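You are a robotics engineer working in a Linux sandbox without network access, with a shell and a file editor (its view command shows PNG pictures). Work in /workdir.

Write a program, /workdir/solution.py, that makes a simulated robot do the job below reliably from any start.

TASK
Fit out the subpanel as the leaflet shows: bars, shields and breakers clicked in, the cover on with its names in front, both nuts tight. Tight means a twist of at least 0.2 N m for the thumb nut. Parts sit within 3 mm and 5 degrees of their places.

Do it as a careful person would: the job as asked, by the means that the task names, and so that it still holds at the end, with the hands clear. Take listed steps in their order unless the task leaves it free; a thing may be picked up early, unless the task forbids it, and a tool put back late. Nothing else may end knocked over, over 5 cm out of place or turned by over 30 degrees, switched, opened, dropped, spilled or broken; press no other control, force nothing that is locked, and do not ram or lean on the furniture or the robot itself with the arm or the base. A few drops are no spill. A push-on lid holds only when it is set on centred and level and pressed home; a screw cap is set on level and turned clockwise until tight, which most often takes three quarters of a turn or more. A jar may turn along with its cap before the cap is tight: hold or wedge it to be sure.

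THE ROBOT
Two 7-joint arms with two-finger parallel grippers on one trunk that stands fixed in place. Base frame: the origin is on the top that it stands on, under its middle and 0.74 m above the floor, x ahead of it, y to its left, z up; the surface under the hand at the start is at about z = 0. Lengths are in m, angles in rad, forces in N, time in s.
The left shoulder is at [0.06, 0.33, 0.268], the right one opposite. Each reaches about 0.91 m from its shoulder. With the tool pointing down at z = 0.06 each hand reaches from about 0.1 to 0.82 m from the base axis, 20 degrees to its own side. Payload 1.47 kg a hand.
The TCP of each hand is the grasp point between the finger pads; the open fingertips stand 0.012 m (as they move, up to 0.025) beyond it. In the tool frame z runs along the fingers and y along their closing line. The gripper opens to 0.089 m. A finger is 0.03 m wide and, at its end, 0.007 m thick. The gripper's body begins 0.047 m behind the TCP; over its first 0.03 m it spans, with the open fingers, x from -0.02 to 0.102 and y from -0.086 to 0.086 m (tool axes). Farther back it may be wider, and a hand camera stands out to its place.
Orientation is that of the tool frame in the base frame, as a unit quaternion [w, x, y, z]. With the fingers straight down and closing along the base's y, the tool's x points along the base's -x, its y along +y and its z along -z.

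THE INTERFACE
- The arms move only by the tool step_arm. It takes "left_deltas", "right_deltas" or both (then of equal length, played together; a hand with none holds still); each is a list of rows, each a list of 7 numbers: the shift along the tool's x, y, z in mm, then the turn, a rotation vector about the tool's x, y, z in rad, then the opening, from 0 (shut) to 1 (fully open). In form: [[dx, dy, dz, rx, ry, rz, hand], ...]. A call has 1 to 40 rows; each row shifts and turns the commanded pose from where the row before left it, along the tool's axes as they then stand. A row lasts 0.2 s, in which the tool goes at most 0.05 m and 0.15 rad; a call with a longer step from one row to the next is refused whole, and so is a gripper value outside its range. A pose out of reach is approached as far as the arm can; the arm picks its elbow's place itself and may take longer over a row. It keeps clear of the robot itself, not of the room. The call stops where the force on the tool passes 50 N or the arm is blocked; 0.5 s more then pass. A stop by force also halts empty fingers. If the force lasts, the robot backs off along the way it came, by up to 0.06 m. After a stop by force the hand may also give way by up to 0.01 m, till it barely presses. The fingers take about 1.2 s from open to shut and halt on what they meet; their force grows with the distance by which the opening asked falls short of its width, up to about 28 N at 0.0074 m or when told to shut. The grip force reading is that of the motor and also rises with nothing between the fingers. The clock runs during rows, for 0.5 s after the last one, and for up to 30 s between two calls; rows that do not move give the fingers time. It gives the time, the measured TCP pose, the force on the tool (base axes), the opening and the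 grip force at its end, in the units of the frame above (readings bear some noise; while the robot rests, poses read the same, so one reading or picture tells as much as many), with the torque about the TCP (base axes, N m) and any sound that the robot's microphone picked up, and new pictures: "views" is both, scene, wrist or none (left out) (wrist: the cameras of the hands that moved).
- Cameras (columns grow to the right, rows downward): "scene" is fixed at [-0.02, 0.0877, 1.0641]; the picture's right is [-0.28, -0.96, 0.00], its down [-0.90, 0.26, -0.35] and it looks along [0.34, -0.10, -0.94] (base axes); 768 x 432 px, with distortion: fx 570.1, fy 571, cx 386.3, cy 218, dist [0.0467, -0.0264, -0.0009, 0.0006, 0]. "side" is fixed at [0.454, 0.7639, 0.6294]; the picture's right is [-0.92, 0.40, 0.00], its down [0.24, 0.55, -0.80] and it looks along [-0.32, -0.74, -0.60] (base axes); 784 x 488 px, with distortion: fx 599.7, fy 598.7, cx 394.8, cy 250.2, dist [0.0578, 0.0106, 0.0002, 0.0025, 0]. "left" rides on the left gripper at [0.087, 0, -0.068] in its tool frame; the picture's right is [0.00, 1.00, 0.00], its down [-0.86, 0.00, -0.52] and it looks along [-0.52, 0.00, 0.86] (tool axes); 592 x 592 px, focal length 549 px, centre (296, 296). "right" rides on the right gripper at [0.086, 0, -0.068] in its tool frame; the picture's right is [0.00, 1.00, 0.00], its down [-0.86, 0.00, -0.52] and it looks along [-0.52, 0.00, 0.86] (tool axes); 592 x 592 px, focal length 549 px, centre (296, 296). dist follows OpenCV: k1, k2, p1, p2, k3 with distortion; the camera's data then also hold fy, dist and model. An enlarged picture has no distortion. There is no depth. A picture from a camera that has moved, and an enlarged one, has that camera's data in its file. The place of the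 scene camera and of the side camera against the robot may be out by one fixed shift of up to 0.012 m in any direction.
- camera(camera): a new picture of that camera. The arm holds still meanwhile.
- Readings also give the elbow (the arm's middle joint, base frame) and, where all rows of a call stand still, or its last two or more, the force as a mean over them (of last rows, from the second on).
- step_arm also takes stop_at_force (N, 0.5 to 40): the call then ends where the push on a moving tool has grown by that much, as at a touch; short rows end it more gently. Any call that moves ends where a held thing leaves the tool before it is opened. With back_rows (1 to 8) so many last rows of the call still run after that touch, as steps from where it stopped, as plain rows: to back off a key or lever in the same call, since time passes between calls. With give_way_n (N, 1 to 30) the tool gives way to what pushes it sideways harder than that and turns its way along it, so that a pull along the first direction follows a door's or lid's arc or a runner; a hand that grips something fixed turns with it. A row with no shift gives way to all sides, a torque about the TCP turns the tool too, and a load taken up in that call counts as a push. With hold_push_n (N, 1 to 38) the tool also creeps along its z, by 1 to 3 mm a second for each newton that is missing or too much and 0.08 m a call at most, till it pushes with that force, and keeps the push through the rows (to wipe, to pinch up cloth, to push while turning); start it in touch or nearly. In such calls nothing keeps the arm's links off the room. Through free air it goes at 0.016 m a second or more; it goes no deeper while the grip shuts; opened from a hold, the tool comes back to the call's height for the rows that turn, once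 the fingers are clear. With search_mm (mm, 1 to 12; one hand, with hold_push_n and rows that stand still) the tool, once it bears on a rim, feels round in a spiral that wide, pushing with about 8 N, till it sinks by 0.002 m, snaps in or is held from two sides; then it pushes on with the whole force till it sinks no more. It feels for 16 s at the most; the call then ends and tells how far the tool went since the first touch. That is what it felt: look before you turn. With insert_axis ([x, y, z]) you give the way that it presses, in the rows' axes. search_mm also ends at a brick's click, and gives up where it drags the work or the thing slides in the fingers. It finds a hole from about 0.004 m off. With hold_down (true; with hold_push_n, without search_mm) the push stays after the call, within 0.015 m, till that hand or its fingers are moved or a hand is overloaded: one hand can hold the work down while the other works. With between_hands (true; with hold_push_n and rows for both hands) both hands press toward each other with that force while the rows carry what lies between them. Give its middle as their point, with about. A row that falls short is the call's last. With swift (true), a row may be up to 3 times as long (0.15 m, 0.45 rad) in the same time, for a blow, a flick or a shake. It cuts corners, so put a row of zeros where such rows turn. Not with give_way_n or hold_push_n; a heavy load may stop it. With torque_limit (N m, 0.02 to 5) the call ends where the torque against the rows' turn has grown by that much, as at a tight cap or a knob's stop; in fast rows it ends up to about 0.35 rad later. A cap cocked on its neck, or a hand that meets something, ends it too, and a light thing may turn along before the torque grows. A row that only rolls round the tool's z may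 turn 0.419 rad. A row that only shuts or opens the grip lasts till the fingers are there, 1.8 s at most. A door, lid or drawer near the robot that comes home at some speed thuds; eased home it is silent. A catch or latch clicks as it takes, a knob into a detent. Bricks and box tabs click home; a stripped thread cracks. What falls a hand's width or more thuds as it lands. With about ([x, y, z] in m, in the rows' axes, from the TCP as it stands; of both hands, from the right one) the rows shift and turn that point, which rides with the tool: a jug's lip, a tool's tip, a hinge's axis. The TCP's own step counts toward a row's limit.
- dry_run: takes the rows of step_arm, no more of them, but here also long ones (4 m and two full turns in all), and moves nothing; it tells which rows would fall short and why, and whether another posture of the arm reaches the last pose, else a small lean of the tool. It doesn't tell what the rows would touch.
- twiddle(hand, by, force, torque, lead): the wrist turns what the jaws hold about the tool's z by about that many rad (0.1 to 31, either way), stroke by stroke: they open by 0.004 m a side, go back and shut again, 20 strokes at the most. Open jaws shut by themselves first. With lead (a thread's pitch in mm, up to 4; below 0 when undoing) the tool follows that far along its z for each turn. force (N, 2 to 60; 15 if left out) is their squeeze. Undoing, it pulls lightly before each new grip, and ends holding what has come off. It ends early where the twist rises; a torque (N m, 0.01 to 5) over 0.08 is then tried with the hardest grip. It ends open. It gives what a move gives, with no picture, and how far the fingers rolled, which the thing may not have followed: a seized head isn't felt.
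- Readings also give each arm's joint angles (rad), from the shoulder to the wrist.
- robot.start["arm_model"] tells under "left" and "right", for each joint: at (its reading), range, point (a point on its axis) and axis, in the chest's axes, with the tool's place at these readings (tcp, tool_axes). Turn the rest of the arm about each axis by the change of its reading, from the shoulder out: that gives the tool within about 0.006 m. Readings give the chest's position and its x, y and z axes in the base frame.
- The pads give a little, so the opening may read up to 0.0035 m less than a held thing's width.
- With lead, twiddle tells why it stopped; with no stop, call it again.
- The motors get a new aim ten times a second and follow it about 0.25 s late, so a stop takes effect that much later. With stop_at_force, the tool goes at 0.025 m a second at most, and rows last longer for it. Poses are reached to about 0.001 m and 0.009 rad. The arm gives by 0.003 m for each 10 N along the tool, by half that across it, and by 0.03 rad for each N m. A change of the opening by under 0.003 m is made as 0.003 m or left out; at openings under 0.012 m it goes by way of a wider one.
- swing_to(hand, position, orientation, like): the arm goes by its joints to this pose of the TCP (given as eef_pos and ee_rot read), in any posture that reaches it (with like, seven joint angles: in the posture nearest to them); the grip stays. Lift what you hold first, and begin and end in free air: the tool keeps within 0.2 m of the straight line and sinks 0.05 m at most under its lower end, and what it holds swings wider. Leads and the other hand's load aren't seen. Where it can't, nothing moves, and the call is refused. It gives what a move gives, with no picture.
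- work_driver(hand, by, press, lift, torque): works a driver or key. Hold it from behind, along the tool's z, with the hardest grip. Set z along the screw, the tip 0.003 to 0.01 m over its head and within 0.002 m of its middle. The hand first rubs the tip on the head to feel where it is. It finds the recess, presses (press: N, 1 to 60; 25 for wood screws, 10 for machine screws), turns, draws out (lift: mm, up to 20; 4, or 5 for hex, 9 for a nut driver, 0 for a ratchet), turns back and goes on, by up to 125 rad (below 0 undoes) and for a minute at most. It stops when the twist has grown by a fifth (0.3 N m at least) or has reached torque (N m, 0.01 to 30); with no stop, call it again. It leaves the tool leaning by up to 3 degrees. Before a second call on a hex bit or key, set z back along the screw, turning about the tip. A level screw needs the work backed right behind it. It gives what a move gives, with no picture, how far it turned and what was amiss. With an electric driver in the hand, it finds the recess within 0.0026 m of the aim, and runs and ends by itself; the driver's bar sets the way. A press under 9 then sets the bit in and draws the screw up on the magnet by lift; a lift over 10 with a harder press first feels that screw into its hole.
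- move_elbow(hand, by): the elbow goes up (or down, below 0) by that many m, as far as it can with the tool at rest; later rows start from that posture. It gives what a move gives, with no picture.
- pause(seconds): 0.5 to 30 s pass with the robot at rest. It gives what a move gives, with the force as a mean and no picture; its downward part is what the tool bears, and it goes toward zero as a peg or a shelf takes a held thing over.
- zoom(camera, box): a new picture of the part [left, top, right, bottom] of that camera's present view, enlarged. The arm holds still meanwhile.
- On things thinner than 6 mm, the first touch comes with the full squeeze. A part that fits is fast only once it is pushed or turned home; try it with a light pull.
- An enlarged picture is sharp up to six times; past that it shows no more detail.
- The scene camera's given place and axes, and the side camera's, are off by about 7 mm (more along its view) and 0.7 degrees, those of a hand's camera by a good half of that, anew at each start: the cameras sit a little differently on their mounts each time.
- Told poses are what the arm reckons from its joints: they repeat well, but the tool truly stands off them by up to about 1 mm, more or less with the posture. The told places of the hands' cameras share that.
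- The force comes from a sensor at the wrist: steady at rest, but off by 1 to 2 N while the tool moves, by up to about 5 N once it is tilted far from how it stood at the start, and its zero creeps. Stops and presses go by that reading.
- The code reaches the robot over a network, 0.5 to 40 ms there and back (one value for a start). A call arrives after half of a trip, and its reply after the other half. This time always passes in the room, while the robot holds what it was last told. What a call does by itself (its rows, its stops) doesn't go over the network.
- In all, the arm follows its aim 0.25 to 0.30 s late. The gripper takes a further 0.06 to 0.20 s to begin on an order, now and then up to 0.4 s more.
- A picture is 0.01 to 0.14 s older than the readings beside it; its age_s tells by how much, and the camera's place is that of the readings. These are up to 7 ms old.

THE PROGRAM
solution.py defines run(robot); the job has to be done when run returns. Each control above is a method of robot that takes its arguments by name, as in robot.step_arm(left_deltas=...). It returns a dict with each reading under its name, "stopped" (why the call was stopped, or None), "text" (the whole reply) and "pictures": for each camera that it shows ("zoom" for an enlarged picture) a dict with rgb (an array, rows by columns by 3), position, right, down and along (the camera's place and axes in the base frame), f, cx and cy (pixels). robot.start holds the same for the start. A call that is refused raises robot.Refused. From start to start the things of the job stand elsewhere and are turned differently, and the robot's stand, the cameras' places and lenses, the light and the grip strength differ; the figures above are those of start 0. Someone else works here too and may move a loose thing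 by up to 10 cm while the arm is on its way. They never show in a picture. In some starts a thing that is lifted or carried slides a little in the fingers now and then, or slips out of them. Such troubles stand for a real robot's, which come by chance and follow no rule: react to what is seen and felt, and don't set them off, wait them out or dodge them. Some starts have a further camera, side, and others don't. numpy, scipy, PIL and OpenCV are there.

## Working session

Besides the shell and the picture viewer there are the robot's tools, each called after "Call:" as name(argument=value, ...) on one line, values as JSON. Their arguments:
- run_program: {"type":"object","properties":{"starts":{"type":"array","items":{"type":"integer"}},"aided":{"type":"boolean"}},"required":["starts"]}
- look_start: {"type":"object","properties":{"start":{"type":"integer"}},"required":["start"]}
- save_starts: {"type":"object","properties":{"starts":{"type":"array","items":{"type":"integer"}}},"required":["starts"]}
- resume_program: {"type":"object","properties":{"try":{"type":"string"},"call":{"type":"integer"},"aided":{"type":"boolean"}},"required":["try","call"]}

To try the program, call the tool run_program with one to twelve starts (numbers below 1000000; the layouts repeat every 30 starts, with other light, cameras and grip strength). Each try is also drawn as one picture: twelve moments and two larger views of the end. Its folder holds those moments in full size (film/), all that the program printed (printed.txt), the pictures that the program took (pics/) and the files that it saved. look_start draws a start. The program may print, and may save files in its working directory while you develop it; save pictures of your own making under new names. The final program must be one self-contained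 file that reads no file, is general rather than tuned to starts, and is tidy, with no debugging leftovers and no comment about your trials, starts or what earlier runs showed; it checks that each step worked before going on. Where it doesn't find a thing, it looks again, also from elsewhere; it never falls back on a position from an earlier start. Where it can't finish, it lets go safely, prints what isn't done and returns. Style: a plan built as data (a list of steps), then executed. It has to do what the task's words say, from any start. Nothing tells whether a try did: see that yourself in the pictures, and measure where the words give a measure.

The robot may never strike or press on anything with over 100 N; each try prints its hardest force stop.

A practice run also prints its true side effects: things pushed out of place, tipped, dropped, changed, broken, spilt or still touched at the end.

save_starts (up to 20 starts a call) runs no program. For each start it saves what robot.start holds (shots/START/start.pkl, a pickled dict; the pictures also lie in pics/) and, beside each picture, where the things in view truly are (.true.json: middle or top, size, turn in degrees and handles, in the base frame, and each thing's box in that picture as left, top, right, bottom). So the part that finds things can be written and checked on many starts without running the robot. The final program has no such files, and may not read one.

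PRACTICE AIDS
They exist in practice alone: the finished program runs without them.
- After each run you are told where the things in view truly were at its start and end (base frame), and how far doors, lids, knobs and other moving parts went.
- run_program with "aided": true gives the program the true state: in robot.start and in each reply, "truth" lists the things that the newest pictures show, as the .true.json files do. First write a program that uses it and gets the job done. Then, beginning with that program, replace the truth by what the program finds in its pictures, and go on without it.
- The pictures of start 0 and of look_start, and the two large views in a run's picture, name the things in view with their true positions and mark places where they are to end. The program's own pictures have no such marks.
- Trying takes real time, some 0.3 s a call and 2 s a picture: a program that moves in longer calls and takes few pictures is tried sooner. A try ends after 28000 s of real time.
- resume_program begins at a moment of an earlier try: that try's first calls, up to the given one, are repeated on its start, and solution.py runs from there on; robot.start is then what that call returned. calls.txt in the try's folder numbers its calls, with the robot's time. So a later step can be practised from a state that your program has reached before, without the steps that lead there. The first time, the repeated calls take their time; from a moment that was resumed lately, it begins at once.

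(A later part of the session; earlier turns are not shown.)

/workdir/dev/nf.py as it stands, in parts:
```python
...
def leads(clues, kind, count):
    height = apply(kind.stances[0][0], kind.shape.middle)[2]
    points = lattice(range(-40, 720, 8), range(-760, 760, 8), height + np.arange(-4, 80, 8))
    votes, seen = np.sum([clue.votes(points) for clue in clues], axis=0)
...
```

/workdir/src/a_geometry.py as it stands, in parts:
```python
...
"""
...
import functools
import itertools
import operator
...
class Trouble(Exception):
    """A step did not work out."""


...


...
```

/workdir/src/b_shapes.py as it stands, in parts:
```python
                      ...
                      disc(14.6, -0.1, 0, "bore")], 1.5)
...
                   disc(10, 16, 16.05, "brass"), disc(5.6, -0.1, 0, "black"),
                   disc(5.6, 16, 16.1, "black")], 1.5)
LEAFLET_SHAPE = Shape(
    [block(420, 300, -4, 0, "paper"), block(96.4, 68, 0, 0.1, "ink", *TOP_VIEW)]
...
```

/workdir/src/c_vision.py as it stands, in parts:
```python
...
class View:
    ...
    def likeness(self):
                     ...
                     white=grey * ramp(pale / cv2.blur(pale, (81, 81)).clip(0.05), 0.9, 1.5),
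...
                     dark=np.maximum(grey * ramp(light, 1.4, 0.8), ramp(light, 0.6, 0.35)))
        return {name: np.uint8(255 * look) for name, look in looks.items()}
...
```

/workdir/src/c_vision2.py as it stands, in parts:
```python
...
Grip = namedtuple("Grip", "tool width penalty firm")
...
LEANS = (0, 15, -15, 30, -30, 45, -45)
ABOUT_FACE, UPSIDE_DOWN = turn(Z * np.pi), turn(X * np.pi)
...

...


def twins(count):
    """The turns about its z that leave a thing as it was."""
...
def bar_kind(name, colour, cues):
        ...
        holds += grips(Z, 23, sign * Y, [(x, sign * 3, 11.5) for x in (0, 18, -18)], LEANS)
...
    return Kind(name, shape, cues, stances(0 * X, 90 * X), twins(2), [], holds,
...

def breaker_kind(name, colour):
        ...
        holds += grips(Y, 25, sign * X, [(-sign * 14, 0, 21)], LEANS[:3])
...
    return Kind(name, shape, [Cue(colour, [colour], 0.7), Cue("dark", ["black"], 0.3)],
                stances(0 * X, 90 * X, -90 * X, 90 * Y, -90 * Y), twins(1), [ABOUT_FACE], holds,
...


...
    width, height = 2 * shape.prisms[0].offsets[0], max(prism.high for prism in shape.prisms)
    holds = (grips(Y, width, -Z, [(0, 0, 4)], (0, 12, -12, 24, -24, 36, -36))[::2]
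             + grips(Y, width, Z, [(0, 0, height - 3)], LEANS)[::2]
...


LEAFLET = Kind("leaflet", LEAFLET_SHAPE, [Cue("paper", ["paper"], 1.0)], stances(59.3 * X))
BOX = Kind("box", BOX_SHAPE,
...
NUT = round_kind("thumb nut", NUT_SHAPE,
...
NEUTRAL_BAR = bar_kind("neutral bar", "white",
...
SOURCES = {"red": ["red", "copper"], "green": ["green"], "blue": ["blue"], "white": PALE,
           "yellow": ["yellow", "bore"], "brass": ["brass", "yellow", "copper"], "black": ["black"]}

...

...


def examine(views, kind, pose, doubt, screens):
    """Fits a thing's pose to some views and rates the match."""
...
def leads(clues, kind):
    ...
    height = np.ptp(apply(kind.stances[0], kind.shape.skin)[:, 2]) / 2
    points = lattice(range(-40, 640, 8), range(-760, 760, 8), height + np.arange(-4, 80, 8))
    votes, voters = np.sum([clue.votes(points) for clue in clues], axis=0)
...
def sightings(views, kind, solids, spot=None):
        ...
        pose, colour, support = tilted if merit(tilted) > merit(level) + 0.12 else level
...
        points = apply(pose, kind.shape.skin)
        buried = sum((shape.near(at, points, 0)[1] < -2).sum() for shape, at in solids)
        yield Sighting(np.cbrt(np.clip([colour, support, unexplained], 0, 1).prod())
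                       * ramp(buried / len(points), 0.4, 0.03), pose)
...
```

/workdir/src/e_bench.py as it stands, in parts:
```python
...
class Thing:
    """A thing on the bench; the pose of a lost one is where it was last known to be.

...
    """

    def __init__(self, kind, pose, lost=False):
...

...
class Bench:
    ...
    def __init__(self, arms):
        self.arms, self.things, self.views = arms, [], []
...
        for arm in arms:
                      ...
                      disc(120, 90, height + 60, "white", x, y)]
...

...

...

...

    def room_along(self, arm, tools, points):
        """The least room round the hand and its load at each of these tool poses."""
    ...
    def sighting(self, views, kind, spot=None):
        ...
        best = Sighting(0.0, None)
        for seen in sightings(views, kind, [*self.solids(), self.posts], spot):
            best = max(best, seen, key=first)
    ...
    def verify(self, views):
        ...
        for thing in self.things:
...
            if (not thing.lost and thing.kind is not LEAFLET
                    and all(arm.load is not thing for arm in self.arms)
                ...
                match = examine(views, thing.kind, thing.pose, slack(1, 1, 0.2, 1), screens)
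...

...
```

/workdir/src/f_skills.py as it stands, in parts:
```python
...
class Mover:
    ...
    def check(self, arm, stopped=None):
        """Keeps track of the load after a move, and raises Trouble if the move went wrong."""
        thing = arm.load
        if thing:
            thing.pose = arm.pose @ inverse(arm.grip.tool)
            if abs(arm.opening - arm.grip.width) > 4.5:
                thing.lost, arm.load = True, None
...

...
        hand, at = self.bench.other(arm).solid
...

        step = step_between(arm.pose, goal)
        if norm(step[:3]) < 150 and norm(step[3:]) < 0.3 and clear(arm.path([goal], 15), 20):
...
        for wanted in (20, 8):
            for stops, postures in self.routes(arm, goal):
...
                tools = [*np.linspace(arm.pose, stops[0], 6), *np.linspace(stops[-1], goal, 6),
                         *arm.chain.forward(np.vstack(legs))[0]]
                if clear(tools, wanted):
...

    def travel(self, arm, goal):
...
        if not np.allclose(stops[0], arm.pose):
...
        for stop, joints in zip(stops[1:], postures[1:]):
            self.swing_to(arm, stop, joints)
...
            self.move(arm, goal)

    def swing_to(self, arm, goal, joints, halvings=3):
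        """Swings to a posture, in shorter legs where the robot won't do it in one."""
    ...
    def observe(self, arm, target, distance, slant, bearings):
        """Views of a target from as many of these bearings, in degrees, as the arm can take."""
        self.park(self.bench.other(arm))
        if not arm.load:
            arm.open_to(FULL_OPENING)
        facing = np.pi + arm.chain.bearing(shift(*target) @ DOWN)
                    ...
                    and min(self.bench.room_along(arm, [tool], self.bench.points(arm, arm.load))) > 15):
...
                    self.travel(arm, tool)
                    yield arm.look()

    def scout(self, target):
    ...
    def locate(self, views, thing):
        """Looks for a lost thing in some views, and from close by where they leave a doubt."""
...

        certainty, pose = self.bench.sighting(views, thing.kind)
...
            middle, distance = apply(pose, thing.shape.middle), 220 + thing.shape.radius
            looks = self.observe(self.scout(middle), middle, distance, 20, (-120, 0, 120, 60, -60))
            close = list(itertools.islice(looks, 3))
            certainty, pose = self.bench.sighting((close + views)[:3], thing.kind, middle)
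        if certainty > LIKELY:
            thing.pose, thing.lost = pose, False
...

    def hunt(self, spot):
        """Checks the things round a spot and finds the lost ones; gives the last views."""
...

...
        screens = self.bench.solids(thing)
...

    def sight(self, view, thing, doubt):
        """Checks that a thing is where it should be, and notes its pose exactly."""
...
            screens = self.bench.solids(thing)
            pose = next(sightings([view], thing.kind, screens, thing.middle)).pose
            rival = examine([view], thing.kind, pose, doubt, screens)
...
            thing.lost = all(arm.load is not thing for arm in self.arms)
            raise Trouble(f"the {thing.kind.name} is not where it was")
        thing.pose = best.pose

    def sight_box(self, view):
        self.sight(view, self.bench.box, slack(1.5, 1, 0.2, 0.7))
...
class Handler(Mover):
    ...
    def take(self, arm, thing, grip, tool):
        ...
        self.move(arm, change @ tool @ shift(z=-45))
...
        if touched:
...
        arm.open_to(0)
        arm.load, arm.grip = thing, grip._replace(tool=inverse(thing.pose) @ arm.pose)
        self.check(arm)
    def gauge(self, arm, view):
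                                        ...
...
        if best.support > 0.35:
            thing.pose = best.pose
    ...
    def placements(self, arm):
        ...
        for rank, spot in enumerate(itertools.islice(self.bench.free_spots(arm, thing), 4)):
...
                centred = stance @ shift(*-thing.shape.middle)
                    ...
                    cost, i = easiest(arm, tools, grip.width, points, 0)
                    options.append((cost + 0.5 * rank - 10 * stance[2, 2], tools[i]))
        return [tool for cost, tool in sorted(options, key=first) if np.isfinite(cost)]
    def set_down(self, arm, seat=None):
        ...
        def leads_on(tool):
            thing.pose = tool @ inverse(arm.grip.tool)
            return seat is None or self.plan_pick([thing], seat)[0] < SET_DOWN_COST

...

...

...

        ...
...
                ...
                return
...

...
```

```bash
cd /workdir/dev; python3 - <<'E'
from ed import *
between('src/b_shapes.py','NUT_SHAPE =','LEAFLET_SHAPE','''NUT_SHAPE = Shape([disc(26, 5, 16, "black"), disc(16, 0, 5, "black"), disc(10, -0.05, 0, "brass"),
                   disc(10, 16, 16.05, "brass"), disc(5.6, -0.1, 0, "black"),
                   disc(5.6, 16, 16.1, "black")], 1.5)
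''')
sub('src/c_vision.py','''                     dark=np.maximum''','''                     black=ramp(light, 0.9, 0.55),
                     dark=np.maximum''')
sub('src/c_vision2.py','''                 [Cue("dark", ["black"], 0.7), Cue("brass", ["brass"], 0.3)], [])''','''                 [Cue("dark", ["black"], 0.35), Cue("black", ["black"], 0.45),
                  Cue("brass", ["brass"], 0.3)])''')
sub('src/c_vision2.py','''1.0)],
                    [shift(z=20) @ UPSIDE_DOWN])''','''1.0)])''')
sub('src/c_vision2.py','''"brass": ["brass", "yellow", "copper"]}''','''"brass": ["brass", "yellow", "copper"], "black": ["black"]}''')
between('src/c_vision2.py','Kind = namedtuple','LEANS','''Kind = namedtuple("Kind", "name shape cues stances twins lookalikes grips pokes pinches",
                  defaults=([np.eye(4)], [], [], [], []))
''')
sub('src/c_vision2.py','def twins(count):','''def spare_grips(kind):
    """Grips from all sides and with the pads' corners, for a thing that lies in a tight spot."""
    for (closing, width, centre), angle in itertools.product(kind.pinches, range(0, 360, 15)):
        approach = turn(closing * angle * DEG)[:3, :3] @ np.roll(closing, 1)
        for aside, bite in itertools.product((0, -11, 11), (8, 3)):
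            tip = centre + bite * approach + aside * np.cross(closing, approach)
            for grip in grips(closing, width, approach, [tip]):
                yield grip._replace(penalty=3 + (abs(aside) - bite) / 20)


def twins(count):''')
sub('src/c_vision2.py','''    return Kind(name, shape, cues, stances(0 * X, 90 * X), twins(2), [], holds,
                grips(Y, 0, -Z, [(0, 0, 23)]))''','''    pinches = [(X, 70, (0, 0, 6))] + [(closing, width, (x, 0, z)) for x in (0, -27, 27)
                                      for closing, width, z in ((Y, 11, 8), (Z, 23, 11.5))]
    return Kind(name, shape, cues, stances(0 * X, 90 * X), twins(2), [], holds,
                grips(Y, 0, -Z, [(0, 0, 23)]), pinches)''')
sub('src/c_vision2.py','''                grips(X, 0, -Z, [(-7, -6, 52), (-7, 6, 52)]))''','''                grips(X, 0, -Z, [(-7, -6, 52), (-7, 6, 52)]), pinches)''')
sub('src/c_vision2.py','''    return Kind(name, shape, [Cue(colour, [colour], 0.7)''','''    pinches = [(X, 76, (0, 0, 14)), (X, 76, (0, 0, 32)), (Z, 52, (-15, 0, 26))]
    pinches += [(Y, 25, at) for at in ((0, 0, 14), (0, 0, 40), (-26, 0, 24), (26, 0, 24))]
    return Kind(name, shape, [Cue(colour, [colour], 0.7)''')
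between('src/c_vision2.py','def round_kind','LEAFLET = ','''def round_kind(name, shape, cues):
    width, height = 2 * shape.prisms[0].offsets[0], max(prism.high for prism in shape.prisms)
    holds = (grips(Y, width, -Z, [(0, 0, 4)], (0, 12, -12, 24, -24, 36, -36))[::2]
             + grips(Y, width, Z, [(0, 0, height - 3)], LEANS)[::2]
             + grips(Y, width, X, [(width / 2 - 3, 0, height / 2)], (*LEANS, 60, -60)))
    return Kind(name, shape, cues, stances(0 * X, 90 * X, 180 * X), twins(24),
                [shift(z=height) @ UPSIDE_DOWN], holds, grips(Y, 0, -Z, [(0, 0, height)])[:1],
                [(Y, width, (0, 0, 10)), (Z, height, (0, 0, height / 2))])


''')
sub('src/c_vision2.py','''def examine(views''','''def present(match):
    return match.support + 0.4 * match.colour > 0.6


def examine(views''')
sub('src/c_vision2.py','''        unexplained = np.mean([sum(clue.rate(pose[None])) for clue in clues])
''','''        unexplained = np.mean([np.dot((1.4, 2.8), clue.rate(pose[None])) for clue in clues])
''')
sub('src/c_vision2.py','unexplained / 0.8]','unexplained]')
sub('src/c_vision2.py','range(-40, 720, 8)','range(-40, 640, 8)')
# bench
sub('src/e_bench.py','''posts = [disc(110, 0, 40, "dark"), disc(70, 0, 600, "dark"),
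                 block(120, 60, 0, 130, "dark", 50)]''','''posts = [disc(110, 0, 40, "black"), disc(70, 0, 600, "black"),
                 block(120, 60, 0, 130, "black", 50)]''')
sub('src/e_bench.py','''        self.posts = Shape(posts, 5.0)
        self.fixtures = np.vstack([self.posts.skin, BACK_FENCE])''','''        self.posts = Shape(posts, 5.0), np.eye(4)
        self.fixtures = np.vstack([self.posts[0].skin, BACK_FENCE])''')
sub('src/e_bench.py','self.solids() + [(self.posts, np.eye(4))], spot','[*self.solids(), self.posts], spot')
sub('src/e_bench.py','''            screens = self.solids(thing)
            if (not thing.lost''','''            screens = [*self.solids(thing), self.posts]
            if (not thing.lost''')
sub('src/e_bench.py','thing.lost = match.support < 0.6 or match.colour < 0.35','thing.lost = not present(match) or thing is self.box and match.support < 0.6')
# mover
between('src/f_skills.py','        step = step_between(arm.pose, goal)\n        if norm(step[:3]) < 150','    def swing_to','''        step = step_between(arm.pose, goal)
        if norm(step[:3]) < 150 and norm(step[3:]) < 0.3 and clear(arm.path([goal], 15), 20):
            return [goal], [arm.joints]
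        for wanted in (20, 8):
            for stops, postures in self.routes(arm, goal):
                legs = [np.linspace(start, end, int(np.abs(end - start).max() / 0.06) + 2)
                        for start, end in zip(postures, postures[1:])]
                tools = [*np.linspace(arm.pose, stops[0], 6), *np.linspace(stops[-1], goal, 6),
                         *arm.chain.forward(np.vstack(legs))[0]]
                if clear(tools, wanted):
                    return stops, postures
        raise NoWay(f"the {arm.side} hand has no free way")

    def travel(self, arm, goal):
        """Takes the hand through free air to a pose."""
        stops, postures = self.free_route(arm, goal)
        if not np.allclose(stops[0], arm.pose):
            self.check(arm, arm.move(stops[0], stride=25))
        for stop, joints in zip(stops[1:], postures[1:]):
            self.swing_to(arm, stop, joints)
        if norm((arm.pose - goal)[:3, 3]) > 5:
            self.move(arm, goal)

''')
sub('src/f_skills.py','''    def travel(self, arm, goal):
        """Takes the hand through free air to a pose, rising over what is in the way."""''','''    def free_route(self, arm, goal):
        """The most direct route that keeps clear of everything."""''')
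sub('src/a_geometry.py','''    """A step did not work out."""
''','''    """A step did not work out."""


class NoWay(Trouble):
    """A hand cannot get to a pose."""
''')
sub('src/f_skills.py','''                self.travel(arm, tool)
                yield arm.look()
''','''                with contextlib.suppress(NoWay):
                    self.travel(arm, tool)
                    yield arm.look()
''')
sub('src/a_geometry.py','import functools\n','import contextlib\nimport functools\n')
between('src/f_skills.py','    def sight(self','    def sight_box','''    def match(self, view, thing, doubts):
        """The best match near a thing's pose; a turned lookalike has to be clearly better."""
        screens = self.bench.solids(thing)
        matches = [(examine([view], thing.kind, thing.pose @ flip, doubt, screens), 0.12 * i + 0.03 * j)
                   for i, flip in enumerate([np.eye(4), *thing.kind.lookalikes])
                   for j, doubt in enumerate(doubts)]
        return max(matches, key=lambda entry: merit(entry[0]) - entry[1])[0]

    def sight(self, view, thing, doubt):
        """Checks that a thing is where it should be, and notes its pose exactly."""
        best = rival = self.match(view, thing, [doubt])
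        if present(best) and best.support < 0.65:
            screens = self.bench.solids(thing)
            pose = next(sightings([view], thing.kind, screens, thing.middle)).pose
            rival = examine([view], thing.kind, pose, doubt, screens)
        if not present(best) or min(rival.support - best.support, merit(rival) - merit(best)) > 0.15:
            thing.lost = all(arm.load is not thing for arm in self.arms)
            raise Trouble(f"the {thing.kind.name} is not where it was")
        thing.pose = best.pose

''')
between('src/f_skills.py','        thing, screens = arm.load, self.bench.solids(arm.load)','        if best.support > 0.35','''        thing = arm.load
        best = self.match(view, thing, [slack_in(arm.pose, (slide, 0.6, slide), (1, 2 * slide, 1))
                                        for slide in (1.5, 5)])
''')
sub('src/f_skills.py','''        self.move(arm, change @ tool, stride=4, stop_at_force=8)
        arm.open_to(0)
''','''        touched = arm.move(change @ tool, stride=4, stop_at_force=8)
        if norm((arm.pose - change @ tool)[:3, 3]) > 7.5:
            raise Trouble(f"the fingers did not get round the {thing.kind.name}")
        if touched:
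            arm.move(shift(z=0.5) @ arm.pose)
        arm.open_to(0)
''')
sub('src/f_skills.py','''        certainty, pose = self.bench.sighting(views, thing.kind)
        if certainty < POSSIBLE:
            return
        flat = (np.abs(pose[2, :3]).max() > np.cos(3 * DEG)
                and apply(pose, thing.shape.skin)[:, 2].min() < BOARD + 3)
        if certainty < SURE or not (flat or thing.kind is COVER):
''','''        def lies_flat():
            return (np.abs(pose[2, :3]).max() > np.cos(3 * DEG)
                    and (thing.kind is COVER or apply(pose, thing.shape.skin)[:, 2].min() < BOARD + 3))

        certainty, pose = self.bench.sighting(views, thing.kind)
        if certainty > POSSIBLE and not (certainty > SURE and lies_flat()):
''')
sub('src/f_skills.py','''            thing.pose, thing.lost = pose, False

    def hunt''','''            thing.pose, thing.lost = pose, False
        elif thing.seat is not None:
            match = examine(views, thing.kind, thing.seat, slack(1, 1, 1, 1), self.bench.solids())
            thing.pose, thing.lost = thing.seat, not present(match)
        thing.seat = None

    def hunt''')
sub('src/e_bench.py','''    """A thing on the bench; the pose of a lost one is where it was last known to be."""''','''    """A thing on the bench; the pose of a lost one is where it was last known to be.

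    While it is over its seat, it may fall into that, where it hardly stands out.
    """''')
sub('src/e_bench.py','self.kind, self.pose, self.lost = kind, pose, lost','self.kind, self.pose, self.lost, self.seat = kind, pose, lost, None')
sub('src/f_skills.py','cost + 0.5 * rank + 3 * min(order, 1)','cost + 0.5 * rank - 10 * stance[2, 2]')
sub('src/f_skills.py','for order, stance in enumerate(thing.kind.stances):','for stance in thing.kind.stances:')
sub('src/f_skills.py','self.plan_pick([thing], seat)[0] < SET_DOWN_COST','self.plan_pick([thing], seat)[0] < SET_DOWN_COST')
between('src/f_skills.py','    def plan_pick','        arm = way[0]','''    def drag(self, thing):
        """Draws a thing out of a tight spot with the shut fingertips on top of it."""
        heights = thing.points[:, 2]
        top = shift(*thing.points[heights > heights.max() - 2, :2].mean(0), heights.max())
        top[:3, :3] = self.bench.box.pose[:3, :3]
        tools = [top @ heading @ DOWN @ shift(*offset) for heading in twins(12)
                 for offset in lattice((0, -11, 11), (0, -5, 5), -tip_reach(0))]
        points = self.bench.points(self.arms[0], thing)
        points = points[(points[:, 2] > heights.min() + 2) & (norm(points - top[:3, 3], axis=1) < 250)]

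        def jam(way):
            return sum(ramp(thing.shape.near(thing.pose, points - way * share, 15)[1],
                            15 * share, -3).sum() for share in (0.3, 0.6, 1))

        ways = sorted((apply(heading, 30 * top[:3, 0]) for heading in twins(16)), key=jam)
        for way, arm in itertools.product(ways[:8], self.arms):
            swept = np.vstack([points - way * share for share in (0, 0.5, 1)])
            cost, i = easiest(arm, tools, 0, swept, 0)
            if np.isfinite(cost):
                self.touch(arm, tools[i])
                pressed = shift(z=-1.5) @ arm.pose
                arm.move(pressed, shift(*way) @ pressed, stride=2, stop_at_force=12)
                self.rise(arm, 170)
                thing.lost = True
                self.hunt(thing.middle)
                return
        raise Trouble(f"no finger reaches the {thing.kind.name}")

    def touch(self, arm, tool):
        """Lowers the shut fingers on to something; tells whether they met it."""
        self.park(self.bench.other(arm))
        self.aimed = arm, tool
        arm.open_to(0)
        self.travel(arm, shift(z=STANDOFF) @ tool)
        return (arm.move(shift(z=5) @ tool, stride=4, stop_at_force=6)
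                or arm.move(shift(z=-4) @ tool, stride=0.7, stop_at_force=3))

    def plan_pick(self, things, seat, spare=False):
        """The least cost to get one of the things to the seat, and how to take it up for that."""
        ways = []
        for thing, arm in itertools.product(things, self.arms):
            for grip in self.bench.open_grips(arm, thing) if spare else thing.kind.grips:
                cost, tool = self.bench.best_tool(arm, thing, grip, thing.pose)
                ways.append((cost + grip.penalty, arm, thing, grip, tool))
        least, best = np.inf, None
        for cost, arm, thing, grip, tool in sorted(ways, key=first):
            if cost >= least:
                break
            regrips = 1 + ramp(grip.tool[2, 2], -0.7, 1)
            onward = min(SET_DOWN_COST * regrips, self.seat_cost(arm, thing, grip, seat))
            if HAND_OVER_COST < min(onward, least - cost):
                onward = min(onward, HAND_OVER_COST + self.plan_hand_over(arm, thing, grip, seat)[0])
            if cost + onward < least:
                least, best = cost + onward, (arm, thing, grip, tool)
        return least, best

    def pick(self, kind, seat):
        """Takes up a thing of this kind; one that has fallen into the box comes first."""
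        for _ in range(4):
            things = [thing for thing in self.bench.all(kind) if self.bench.in_box(thing)]
            things = things or self.bench.all(kind)
            way = self.plan_pick(things, seat)[1] or self.plan_pick(things, seat, spare=True)[1]
            if way:
                break
            self.drag(things[0])
        else:
            raise Trouble(f"no grip reaches the {kind.name}")
''')
sub('src/e_bench.py','''    def room_along(self''','''    def open_grips(self, arm, thing):
        """The spare grips that have the most room on a thing as it lies."""
        points = self.points(arm, thing)
        points = points[norm(points - thing.middle, axis=1) < 200]
        floor, own, found = min(thing.points[:, 2].min(), BOARD), thing.points, []
        for grip in spare_grips(thing.kind):
            tools = [thing.pose @ twin @ grip.tool for twin in thing.kind.twins]
            tools = [tool for tool in tools if tool[2, 2] < -0.5]
            if tools and hand_clearance(tools[0], grip.width + GAP, own) > 0:
                cost = min(crowding(tool, grip.width, points, floor) for tool in tools)
                found.append((cost + grip.penalty + 2 * tools[0][2, 2], grip))
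        return [grip for cost, grip in sorted(found, key=first)[:40] if np.isfinite(cost)]

    def in_box(self, thing):
        place = apply(inverse(self.box.pose), thing.middle)
        return (np.abs(place[:2]) < BOX_SHAPE.high[:2] + 5).all()

    def room_along(self''')
# job
between('src/g_job.py','''        self.park(self.bench.other(arm))
        arm.open_to(0)
        self.travel(arm, shift(z=50) @ tool)''','        arm.press(PRESS)\n','''        arm.clicked = False
        if not self.touch(arm, tool):
            thing.lost = True
            raise Trouble(f"the {thing.kind.name} is not in its seat")
''')
sub('src/g_job.py','''        self.aimed = arm, goal
''','''        self.aimed, thing.seat = (arm, goal), self.seat_of(step)
''')
sub('src/g_job.py','self.sight(arm.look(), thing, slack(1, 1, 1, 1))','self.sight(arm.look(), thing, slack(0.5, 0.7, 0.7, 0.7))')
sub('src/g_job.py','(nut.pose - home)[2, 3] > 2.5','(nut.pose - home)[2, 3] > 0.7 * step.proud')
E
./build.sh full; sed -i 's/(B.posts,np.eye(4))/B.posts/' rc.py; python3 - <<'E'
from pl import *
for run,name in (('021_start9','lug shield'),('021_start15','lug shield')):
    d,F=files(run); f=world(run,max(F)); S=f.bench.box.pose@shift(*LUGS[1],LUG_FOOT); th=f.bench.all(SHIELD)[0]
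    print(fmt(inverse(f.bench.box.pose)@th.pose),apply(inverse(f.bench.box.pose),th.middle),th.pose[2,2])
    t=time.time(); c,w=f.plan_pick([th],S,True); print(c,w and (w[0].side,w[2].width,w[2].tool[:3,2],fmt(w[3])),time.time()-t)
    def touch(arm,tool): print('touch',arm.side,fmt(inverse(f.bench.box.pose)@tool),sys._getframe(1).f_locals['way']@f.bench.box.pose[:3,:3]); raise Trouble('ok')
    f.touch=touch; t=time.time()
    try: f.drag(th)
    except Trouble as e: print(e,time.time()-t)
v=load('021_start22',[256])[256]; f=world('021_start22',256); th=max(f.bench.all(BREAKERS['red']),key=lambda t:t.middle[2]); arm=f.arms[1]
m=examine([v],th.kind,th.pose,slack_in(v.tool,(1.5,.6,1.5),(1,3,1)),f.bench.solids(th)); S=f.bench.box.pose@shift(SLOTS[1],0,SLOT_FLOOR)@turn(Z*np.pi/2)
for p in (th.pose,m.pose):
    g=inverse(p)@v.tool; P=f.bench.points(arm,th); print(fmt(g),[round(hand_clearance(S@g@w,o,P),1) for o in (46,53) for w in APPROACH])
    n,dd=hand_shape(46).near(S@g,P,25); print(n[dd.argmin()],apply(inverse(f.bench.box.pose)@S@g,n[dd.argmin()]))
E
```

```text
[116.5  63.1  17.3] r[ 63.92 -77.37 -77.42] [107.66  64.83  17.29] 7.870049448898233e-06
inf None 5.850493669509888
touch left [96.6 59.8 52.9] r[-180.    0.   -0.] [-30.     0.    -0.16]
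ok 0.1446702480316162
[-37.3  -9.   25. ] r[ 89.29 -11.24 -11.17] [-39.52 -17.72  25.08] 0.0010625036883136207
23.281327050560485 ('right', np.float64(22.599999999992406), array([-1.,  0., -0.]), '[266.  115.7  46.7] r[143.14 109.08  -0.08]') 14.542302131652832
touch left [-27.5 -18.9  60.7] r[-173.87   46.59    0.  ] [11.48 27.72 -0.08]
ok 0.0768587589263916
[-1.  -5.9 64.8] r[-127.22 -126.96   -0.13] [np.float64(2.6), np.float64(9.7), 25, 25, np.float64(2.7), np.float64(10.7), 25, 25]
[ 18.61 -31.03  24.96] [-76.4 -32.   54. ]
[ 1.1 -3.3 65. ] r[-127.67 -126.84    1.22] [np.float64(0.7), np.float64(9.4), 25, 25, np.float64(2.4), np.float64(10.4), 25, 25]
[ 16.66 -24.1   13.08] [-76.9 -23.   66. ]
```

```bash
cd /workdir; ls; ls dev src; wc -l src/*.py; cat dev/build.sh dev/drop.sh; cat dev/inject.py
```

```text
dev
pics
runs
shots
solution.py
src
start0
view
dev:
ba.py
ba004.pkl
build.sh
caps.py
comp.py
cx.sh
debug.py
dims.py
dims2.py
drop.sh
ed.py
geo.py
inject.py
kin.py
lg.sh
lib0.py
montage.py
nf.py
ob.py
ortho.py
pk.py
pl.py
q.py
rc.py
sol.py
sweep.py
t1.py
t2.py
t3.py
t4.py
t_collect.py
t_drop.py
t_full.py
t_phys.py
t_press.py
t_probe.py
t_room.py
t_swing.py
tb.py
tb2.py
tf.py
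tg.py
vt.py

src:
a_geometry.py
b_shapes.py
c_vision.py
c_vision2.py
d_motion.py
e_bench.py
f_skills.py
g_job.py
   97 src/a_geometry.py
  208 src/b_shapes.py
  269 src/c_vision.py
  302 src/c_vision2.py
  189 src/d_motion.py
  187 src/e_bench.py
  460 src/f_skills.py
  235 src/g_job.py
 1947 total
#!/bin/bash
cd /workdir; cat src/*.py > solution.py
if [ -n "$1" ]; then cat dev/debug.py dev/t_$1.py >> solution.py; fi
cat src/*.py > dev/sol.py; python3 -c "import ast;ast.parse(open('solution.py').read())"
#!/bin/bash
cd /workdir/dev; (cat t_full.py; sed "s/DROP=%s/DROP=$1/" inject.py) > t_drop.py; ./build.sh drop

DROP=%s
_rng=np.random.default_rng(); _clock=[None]
def _due(arm,dt):
    """share of this move after which to drop, or None"""
    if not arm.load or all(a.load for a in _W[0].arms) or arm.asked: return None
    if _clock[0] is None: return None
    _clock[0]-=dt
    if _clock[0]>0: return None
    share=1+_clock[0]/dt; _clock[0]=None; return share
def _drop(arm):
    w=min(1,(arm.opening+6)/FULL_OPENING); v=_rng.normal(size=3)*(2,2,0)*(arm.pose[2,3]>110)
    log('  DROP',arm.load.kind.name,apply(arm.pose@inverse(arm.grip.tool),arm.load.shape.middle).round())
    _play(arm,[[*v,0,0,0,w]]*3); _play(arm,[[0,0,0,0,0,0,0]]*2)
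    return 'injected drop'
_play=Arm.play
def play(self,rows,**o):
    if 'hold_push_n' in o or len(rows)<2: return _play(self,rows,**o)
    share=_due(self,0.2*len(rows)*(0.3 if 'stop_at_force' in o else 1))
    if share is None: return _play(self,rows,**o)
    return _play(self,rows[:int(share*len(rows))+1],**o) or _drop(self)
Arm.play=play
_swing=Arm.swing_to
def swing_to(self,goal,joints):
    share=_due(self,3)
    if share is None: return _swing(self,goal,joints)
    q=self.joints+share*(joints-self.joints); _swing(self,self.chain.forward(q[None])[0][0],q)
    return _drop(self)
Arm.swing_to=swing_to
wrap_(Fitter,'carry_out',lambda s,step:_clock.__setitem__(0,_rng.uniform(0.3,6.5) if _rng.random()<DROP else None))
```

```bash
cd /workdir; cat src/g_job.py
```

```text
# ---------------------------------------------------------------- fitting

SEATED, PRESS, PITCH, STROKE, TIGHT = 3.2, 39.0, 1.0, 2.4, 0.3


class Fitter(Handler):
    """Fits the parts into the box."""

    def seat_of(self, step):
        return self.bench.box.pose @ step.seat

    def resting(self, step):
        """The part that already lies loose in the step's seat, if there is one."""
        for thing, twin in itertools.product(self.bench.all(step.kind), step.kind.twins):
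            off = step_between(self.seat_of(step) @ twin, thing.pose)
            if (all(arm.load is not thing for arm in self.arms) and norm(off[:2]) < 3
                    and off[2] < step.proud + 4 and norm(off[3:]) < 0.15):
                return thing
        return None

    def aim(self, arm, step):
        """The tool pose that puts the load into its seat, as near to the present one as can be."""
        return min((self.seat_of(step) @ twin @ arm.grip.tool for twin in step.kind.twins),
                   key=lambda tool: norm(step_between(arm.pose, tool)[3:]))

    def lower(self, step):
        """Brings a part into its seat and keeps hold of it."""
        arm = self.fetch(step.kind, self.seat_of(step))
        thing = arm.load
        goal = self.bench.best_tool(arm, thing, arm.grip, self.seat_of(step))[1]
        self.park(self.bench.other(arm))
        self.aimed, thing.seat = (arm, goal), self.seat_of(step)
        if step.kind is COVER:
            aside = 2 * (self.seat_of(step) - goal)[:2, 3]
            self.travel(arm, shift(*aside, 130) @ goal)
        else:
            self.travel(arm, shift(z=STANDOFF) @ goal)
        view = arm.look()
        self.gauge(arm, view)
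        self.sight_box(view)
        if np.isinf(self.seat_cost(arm, thing, arm.grip, self.seat_of(step))):
            raise Trouble(f"the {thing.kind.name} sits askew in the fingers")
        goal, aside = self.aim(arm, step), step.aside * self.bench.box.pose[:2, 0]
        arm.clicked = False
        self.move(arm, shift(*aside, STANDOFF - 5) @ goal, stride=20)
        self.move(arm, shift(*aside, step.depth + 6) @ goal, shift(z=step.depth + 3) @ goal,
                  stride=4, stop_at_force=8)
        arm.move(shift(z=step.depth + 2) @ goal, shift(z=step.proud - 1) @ goal,
                 stride=0.7, stop_at_force=5)
        self.check(arm)
        if (arm.pose - goal)[2, 3] > step.proud + SEATED:
            arm.feel_in()
            self.check(arm)
        if (arm.pose - goal)[2, 3] > step.proud + SEATED:
            raise Trouble(f"the {thing.kind.name} does not go into its seat")
        return arm

    def poke(self, thing, step):
        """Presses a part home with the tips of the shut fingers."""
        thing.pose = self.seat_of(step)
        cost, tool, arm = min(((*self.bench.best_tool(arm, thing, poke, thing.pose), arm)
                               for arm in self.arms for poke in thing.kind.pokes),
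                              key=lambda way: way[0] + norm(way[2].pose[:3, 3] - thing.middle) / 200)
        if np.isinf(cost):
            raise Trouble(f"no finger reaches the {thing.kind.name}")
        arm.clicked = False
        if not self.touch(arm, tool):
            thing.lost = True
            raise Trouble(f"the {thing.kind.name} is not in its seat")
        arm.press(PRESS)
        self.rise(arm, arm.pose[2, 3] + STANDOFF)
        return arm

    def holds(self, thing):
        """Tries with a light pull whether a part is fast; one that is not stays in the hand."""
        cost, tool, arm, grip = min(((*self.bench.best_tool(arm, thing, grip, thing.pose), arm, grip)
                                     for arm in self.arms for grip in thing.kind.grips),
                                    key=lambda way: way[0] + way[3].penalty)
        if np.isinf(cost):
            raise Trouble(f"no grip reaches the {thing.kind.name}")
        self.park(self.bench.other(arm))
        self.take(arm, thing, grip, tool)
        held_back = arm.move(shift(z=4) @ arm.pose, stride=0.2, stop_at_force=3.5)
        self.check(arm)
        if held_back:
            self.let_go(arm)
        return bool(held_back)

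    def click_in(self, step):
        thing, arm = self.resting(step), None
        if thing is None:
            arm = self.lower(step)
            thing = arm.load
            arm.press(PRESS if arm.grip.firm else 12)
            thing.pose = self.seat_of(step)
            self.let_go(arm)
        if arm is None or not arm.clicked:
            arm = self.poke(thing, step)
        self.sight(arm.look(), thing, slack(0.5, 0.7, 0.7, 0.7))
        if self.resting(step) is None or not (arm.clicked or self.holds(thing)):
            raise Trouble(f"the {thing.kind.name} did not click in")
        return thing

    def lay_on(self, step):
        if self.resting(step) is None:
            arm = self.lower(step)
            cover = arm.load
            self.let_go(arm)
            view = next(self.observe(arm, cover.middle, 330, 25, (0, 90, -90)))
            self.sight(view, cover, slack(2, 2, 1, 1))
        if self.resting(step) is None:
            raise Trouble("the cover does not lie on the box")
        return self.resting(step)

    def screw_on(self, step):
        nut = self.resting(step)
        if nut is None:
            arm = self.lower(step)
            nut = arm.load
            self.let_go(arm)
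        grip, home = NUT.grips[0], self.seat_of(step)
        ways = [turn(Z * share * STROKE) for share in (-0.6, -0.3, 0.3, 0.6)] + APPROACH
        cost, tool, arm = min(((*self.bench.best_tool(arm, nut, grip, nut.pose, ways), arm)
                               for arm in self.arms),
                              key=lambda way: way[0] + norm(way[2].pose[:3, 3] - nut.middle) / 1000)
        if np.isinf(cost):
            raise Trouble("no hand has room to turn the nut")
        self.park(self.bench.other(arm))
        self.take(arm, nut, grip, tool)
        arm.load = None
        arm.open_to(grip.width + GAP)
        self.run_down(arm, grip.width)
        for _ in range(4):
            stopped = arm.call(self.robot.twiddle, hand=arm.side, by=STROKE / 2, lead=PITCH,
                               torque=TIGHT)
            if stopped:
                break
        nut.pose = arm.pose @ inverse(arm.grip.tool)
        self.move(arm, shift(z=STANDOFF) @ arm.pose, stride=20)
        self.sight(arm.look(), nut, slack(0.5, 2, 0.5, 1))
        if "rose" not in str(stopped) or (nut.pose - home)[2, 3] > 0.7 * step.proud:
            raise Trouble("the nut is not tight")
        return nut

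    def run_down(self, arm, width):
        """Turns a nut stroke by stroke, to either side of the hand's heading, till it bears."""
        def stroke(angle, opening, lead=0.0):
            count, hand = int(abs(angle) / 0.4) + 1, opening / FULL_OPENING
            row = [0, 0, lead * angle / count / (2 * np.pi), 0, 0, angle / count, hand]
            return [[0, 0, 0, 0, 0, 0, hand]] + count * [row]

        middle = arm.pose
        arm.play(stroke(-STROKE / 2, width + GAP))
        for _ in range(12):
            if arm.play(2 * (stroke(STROKE, 0, PITCH) + stroke(-STROKE, width + GAP)),
                        torque_limit=0.12):
                break
        arm.play(stroke(float(turn_of(inverse(arm.pose) @ middle)[2]), width + GAP))

    def recover(self):
        """Gets the hands into free air, looks at where the trouble was and finds what is lost."""
        if all(arm.load for arm in self.arms):
            self.let_go(self.arms[0])
        for arm in self.arms:
            if not arm.load and arm.grip and arm.asked == 0:
                arm.open_to(arm.opening + GAP)
            self.rise(arm, 170)
        if self.aimed:
            arm, tool = self.aimed
            arm.setbacks.append(tool)
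            self.hunt(self.bench.lost[0].middle if self.bench.lost else tool[:3, 3])

    def attempt(self, title, action, attempts=8):
        """Does something, trying again after trouble."""
        for attempt in range(attempts):
            try:
                if attempt:
                    self.recover()
                return action()
            except Trouble as trouble:
                print(f"{title}: {trouble}")
        raise Trouble(f"{title} failed {attempts} times")

    def carry_out(self, step):
        part = self.attempt(step.title, lambda: step.action(self, step))
        self.bench.things.remove(part)
        self.bench.box.attach(part, step.seat)

    def clear_hands(self):
        """Puts down whatever is held and takes the hands away."""
        for arm in sorted(self.arms, key=lambda arm: bool(arm.load)):
            try:
                self.rise(arm, 170)
                if arm.load:
                    self.set_down(arm)
                self.park(arm)
            except Trouble as trouble:
                print(f"While clearing the {arm.side} hand: {trouble}")


# ---------------------------------------------------------------- the job

Step = namedtuple("Step", "title action kind seat depth proud aside", defaults=(0.0, 0.0))


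def make_plan(breakers):
    """The leaflet's steps. A seat is a part's final pose in the box's frame; the part enters it
    over depth, rests proud of it until it is turned, and comes down aside of its neighbour."""
    plan = [Step(f"{kind.name} in the {colour} socket", Fitter.click_in, kind,
                 shift(*SOCKETS[colour], SOCKET_FLOOR), depth=5)
            for kind, colour in ((NEUTRAL_BAR, "white"), (GROUND_BAR, "green"))]
    plan += [Step(f"shield on lug {i}", Fitter.click_in, SHIELD, shift(*at, LUG_FOOT), depth=13)
             for i, at in enumerate(LUGS, 1)]
    plan += [Step(f"{kind.name} in slot {i}", Fitter.click_in, kind,
                  shift(x, 0, SLOT_FLOOR) @ turn(Z * np.pi / 2), depth=5, aside=1.5)
             for i, (kind, x) in enumerate(zip(breakers, SLOTS), 1)]
    plan += [Step("cover on", Fitter.lay_on, COVER, shift(z=RIM), depth=18)]
    plan += [Step(f"nut {i} tight", Fitter.screw_on, NUT, shift(*at, RIM + PLATE), depth=13, proud=6)
             for i, at in enumerate(STUDS, 1)]
    return plan


def run(robot):
    fitter, plan = Fitter(robot), None
    try:
        plan = make_plan(fitter.attempt("survey", fitter.survey, 3))
        while plan:
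            fitter.carry_out(plan[0])
            plan.pop(0)
        print("The subpanel is fitted out.")
    except Trouble as trouble:
        print(f"Stopping: {trouble}.")
        print("Not done:", "; ".join(step.title for step in plan) if plan else "the whole job")
    finally:
        fitter.clear_hands()
```

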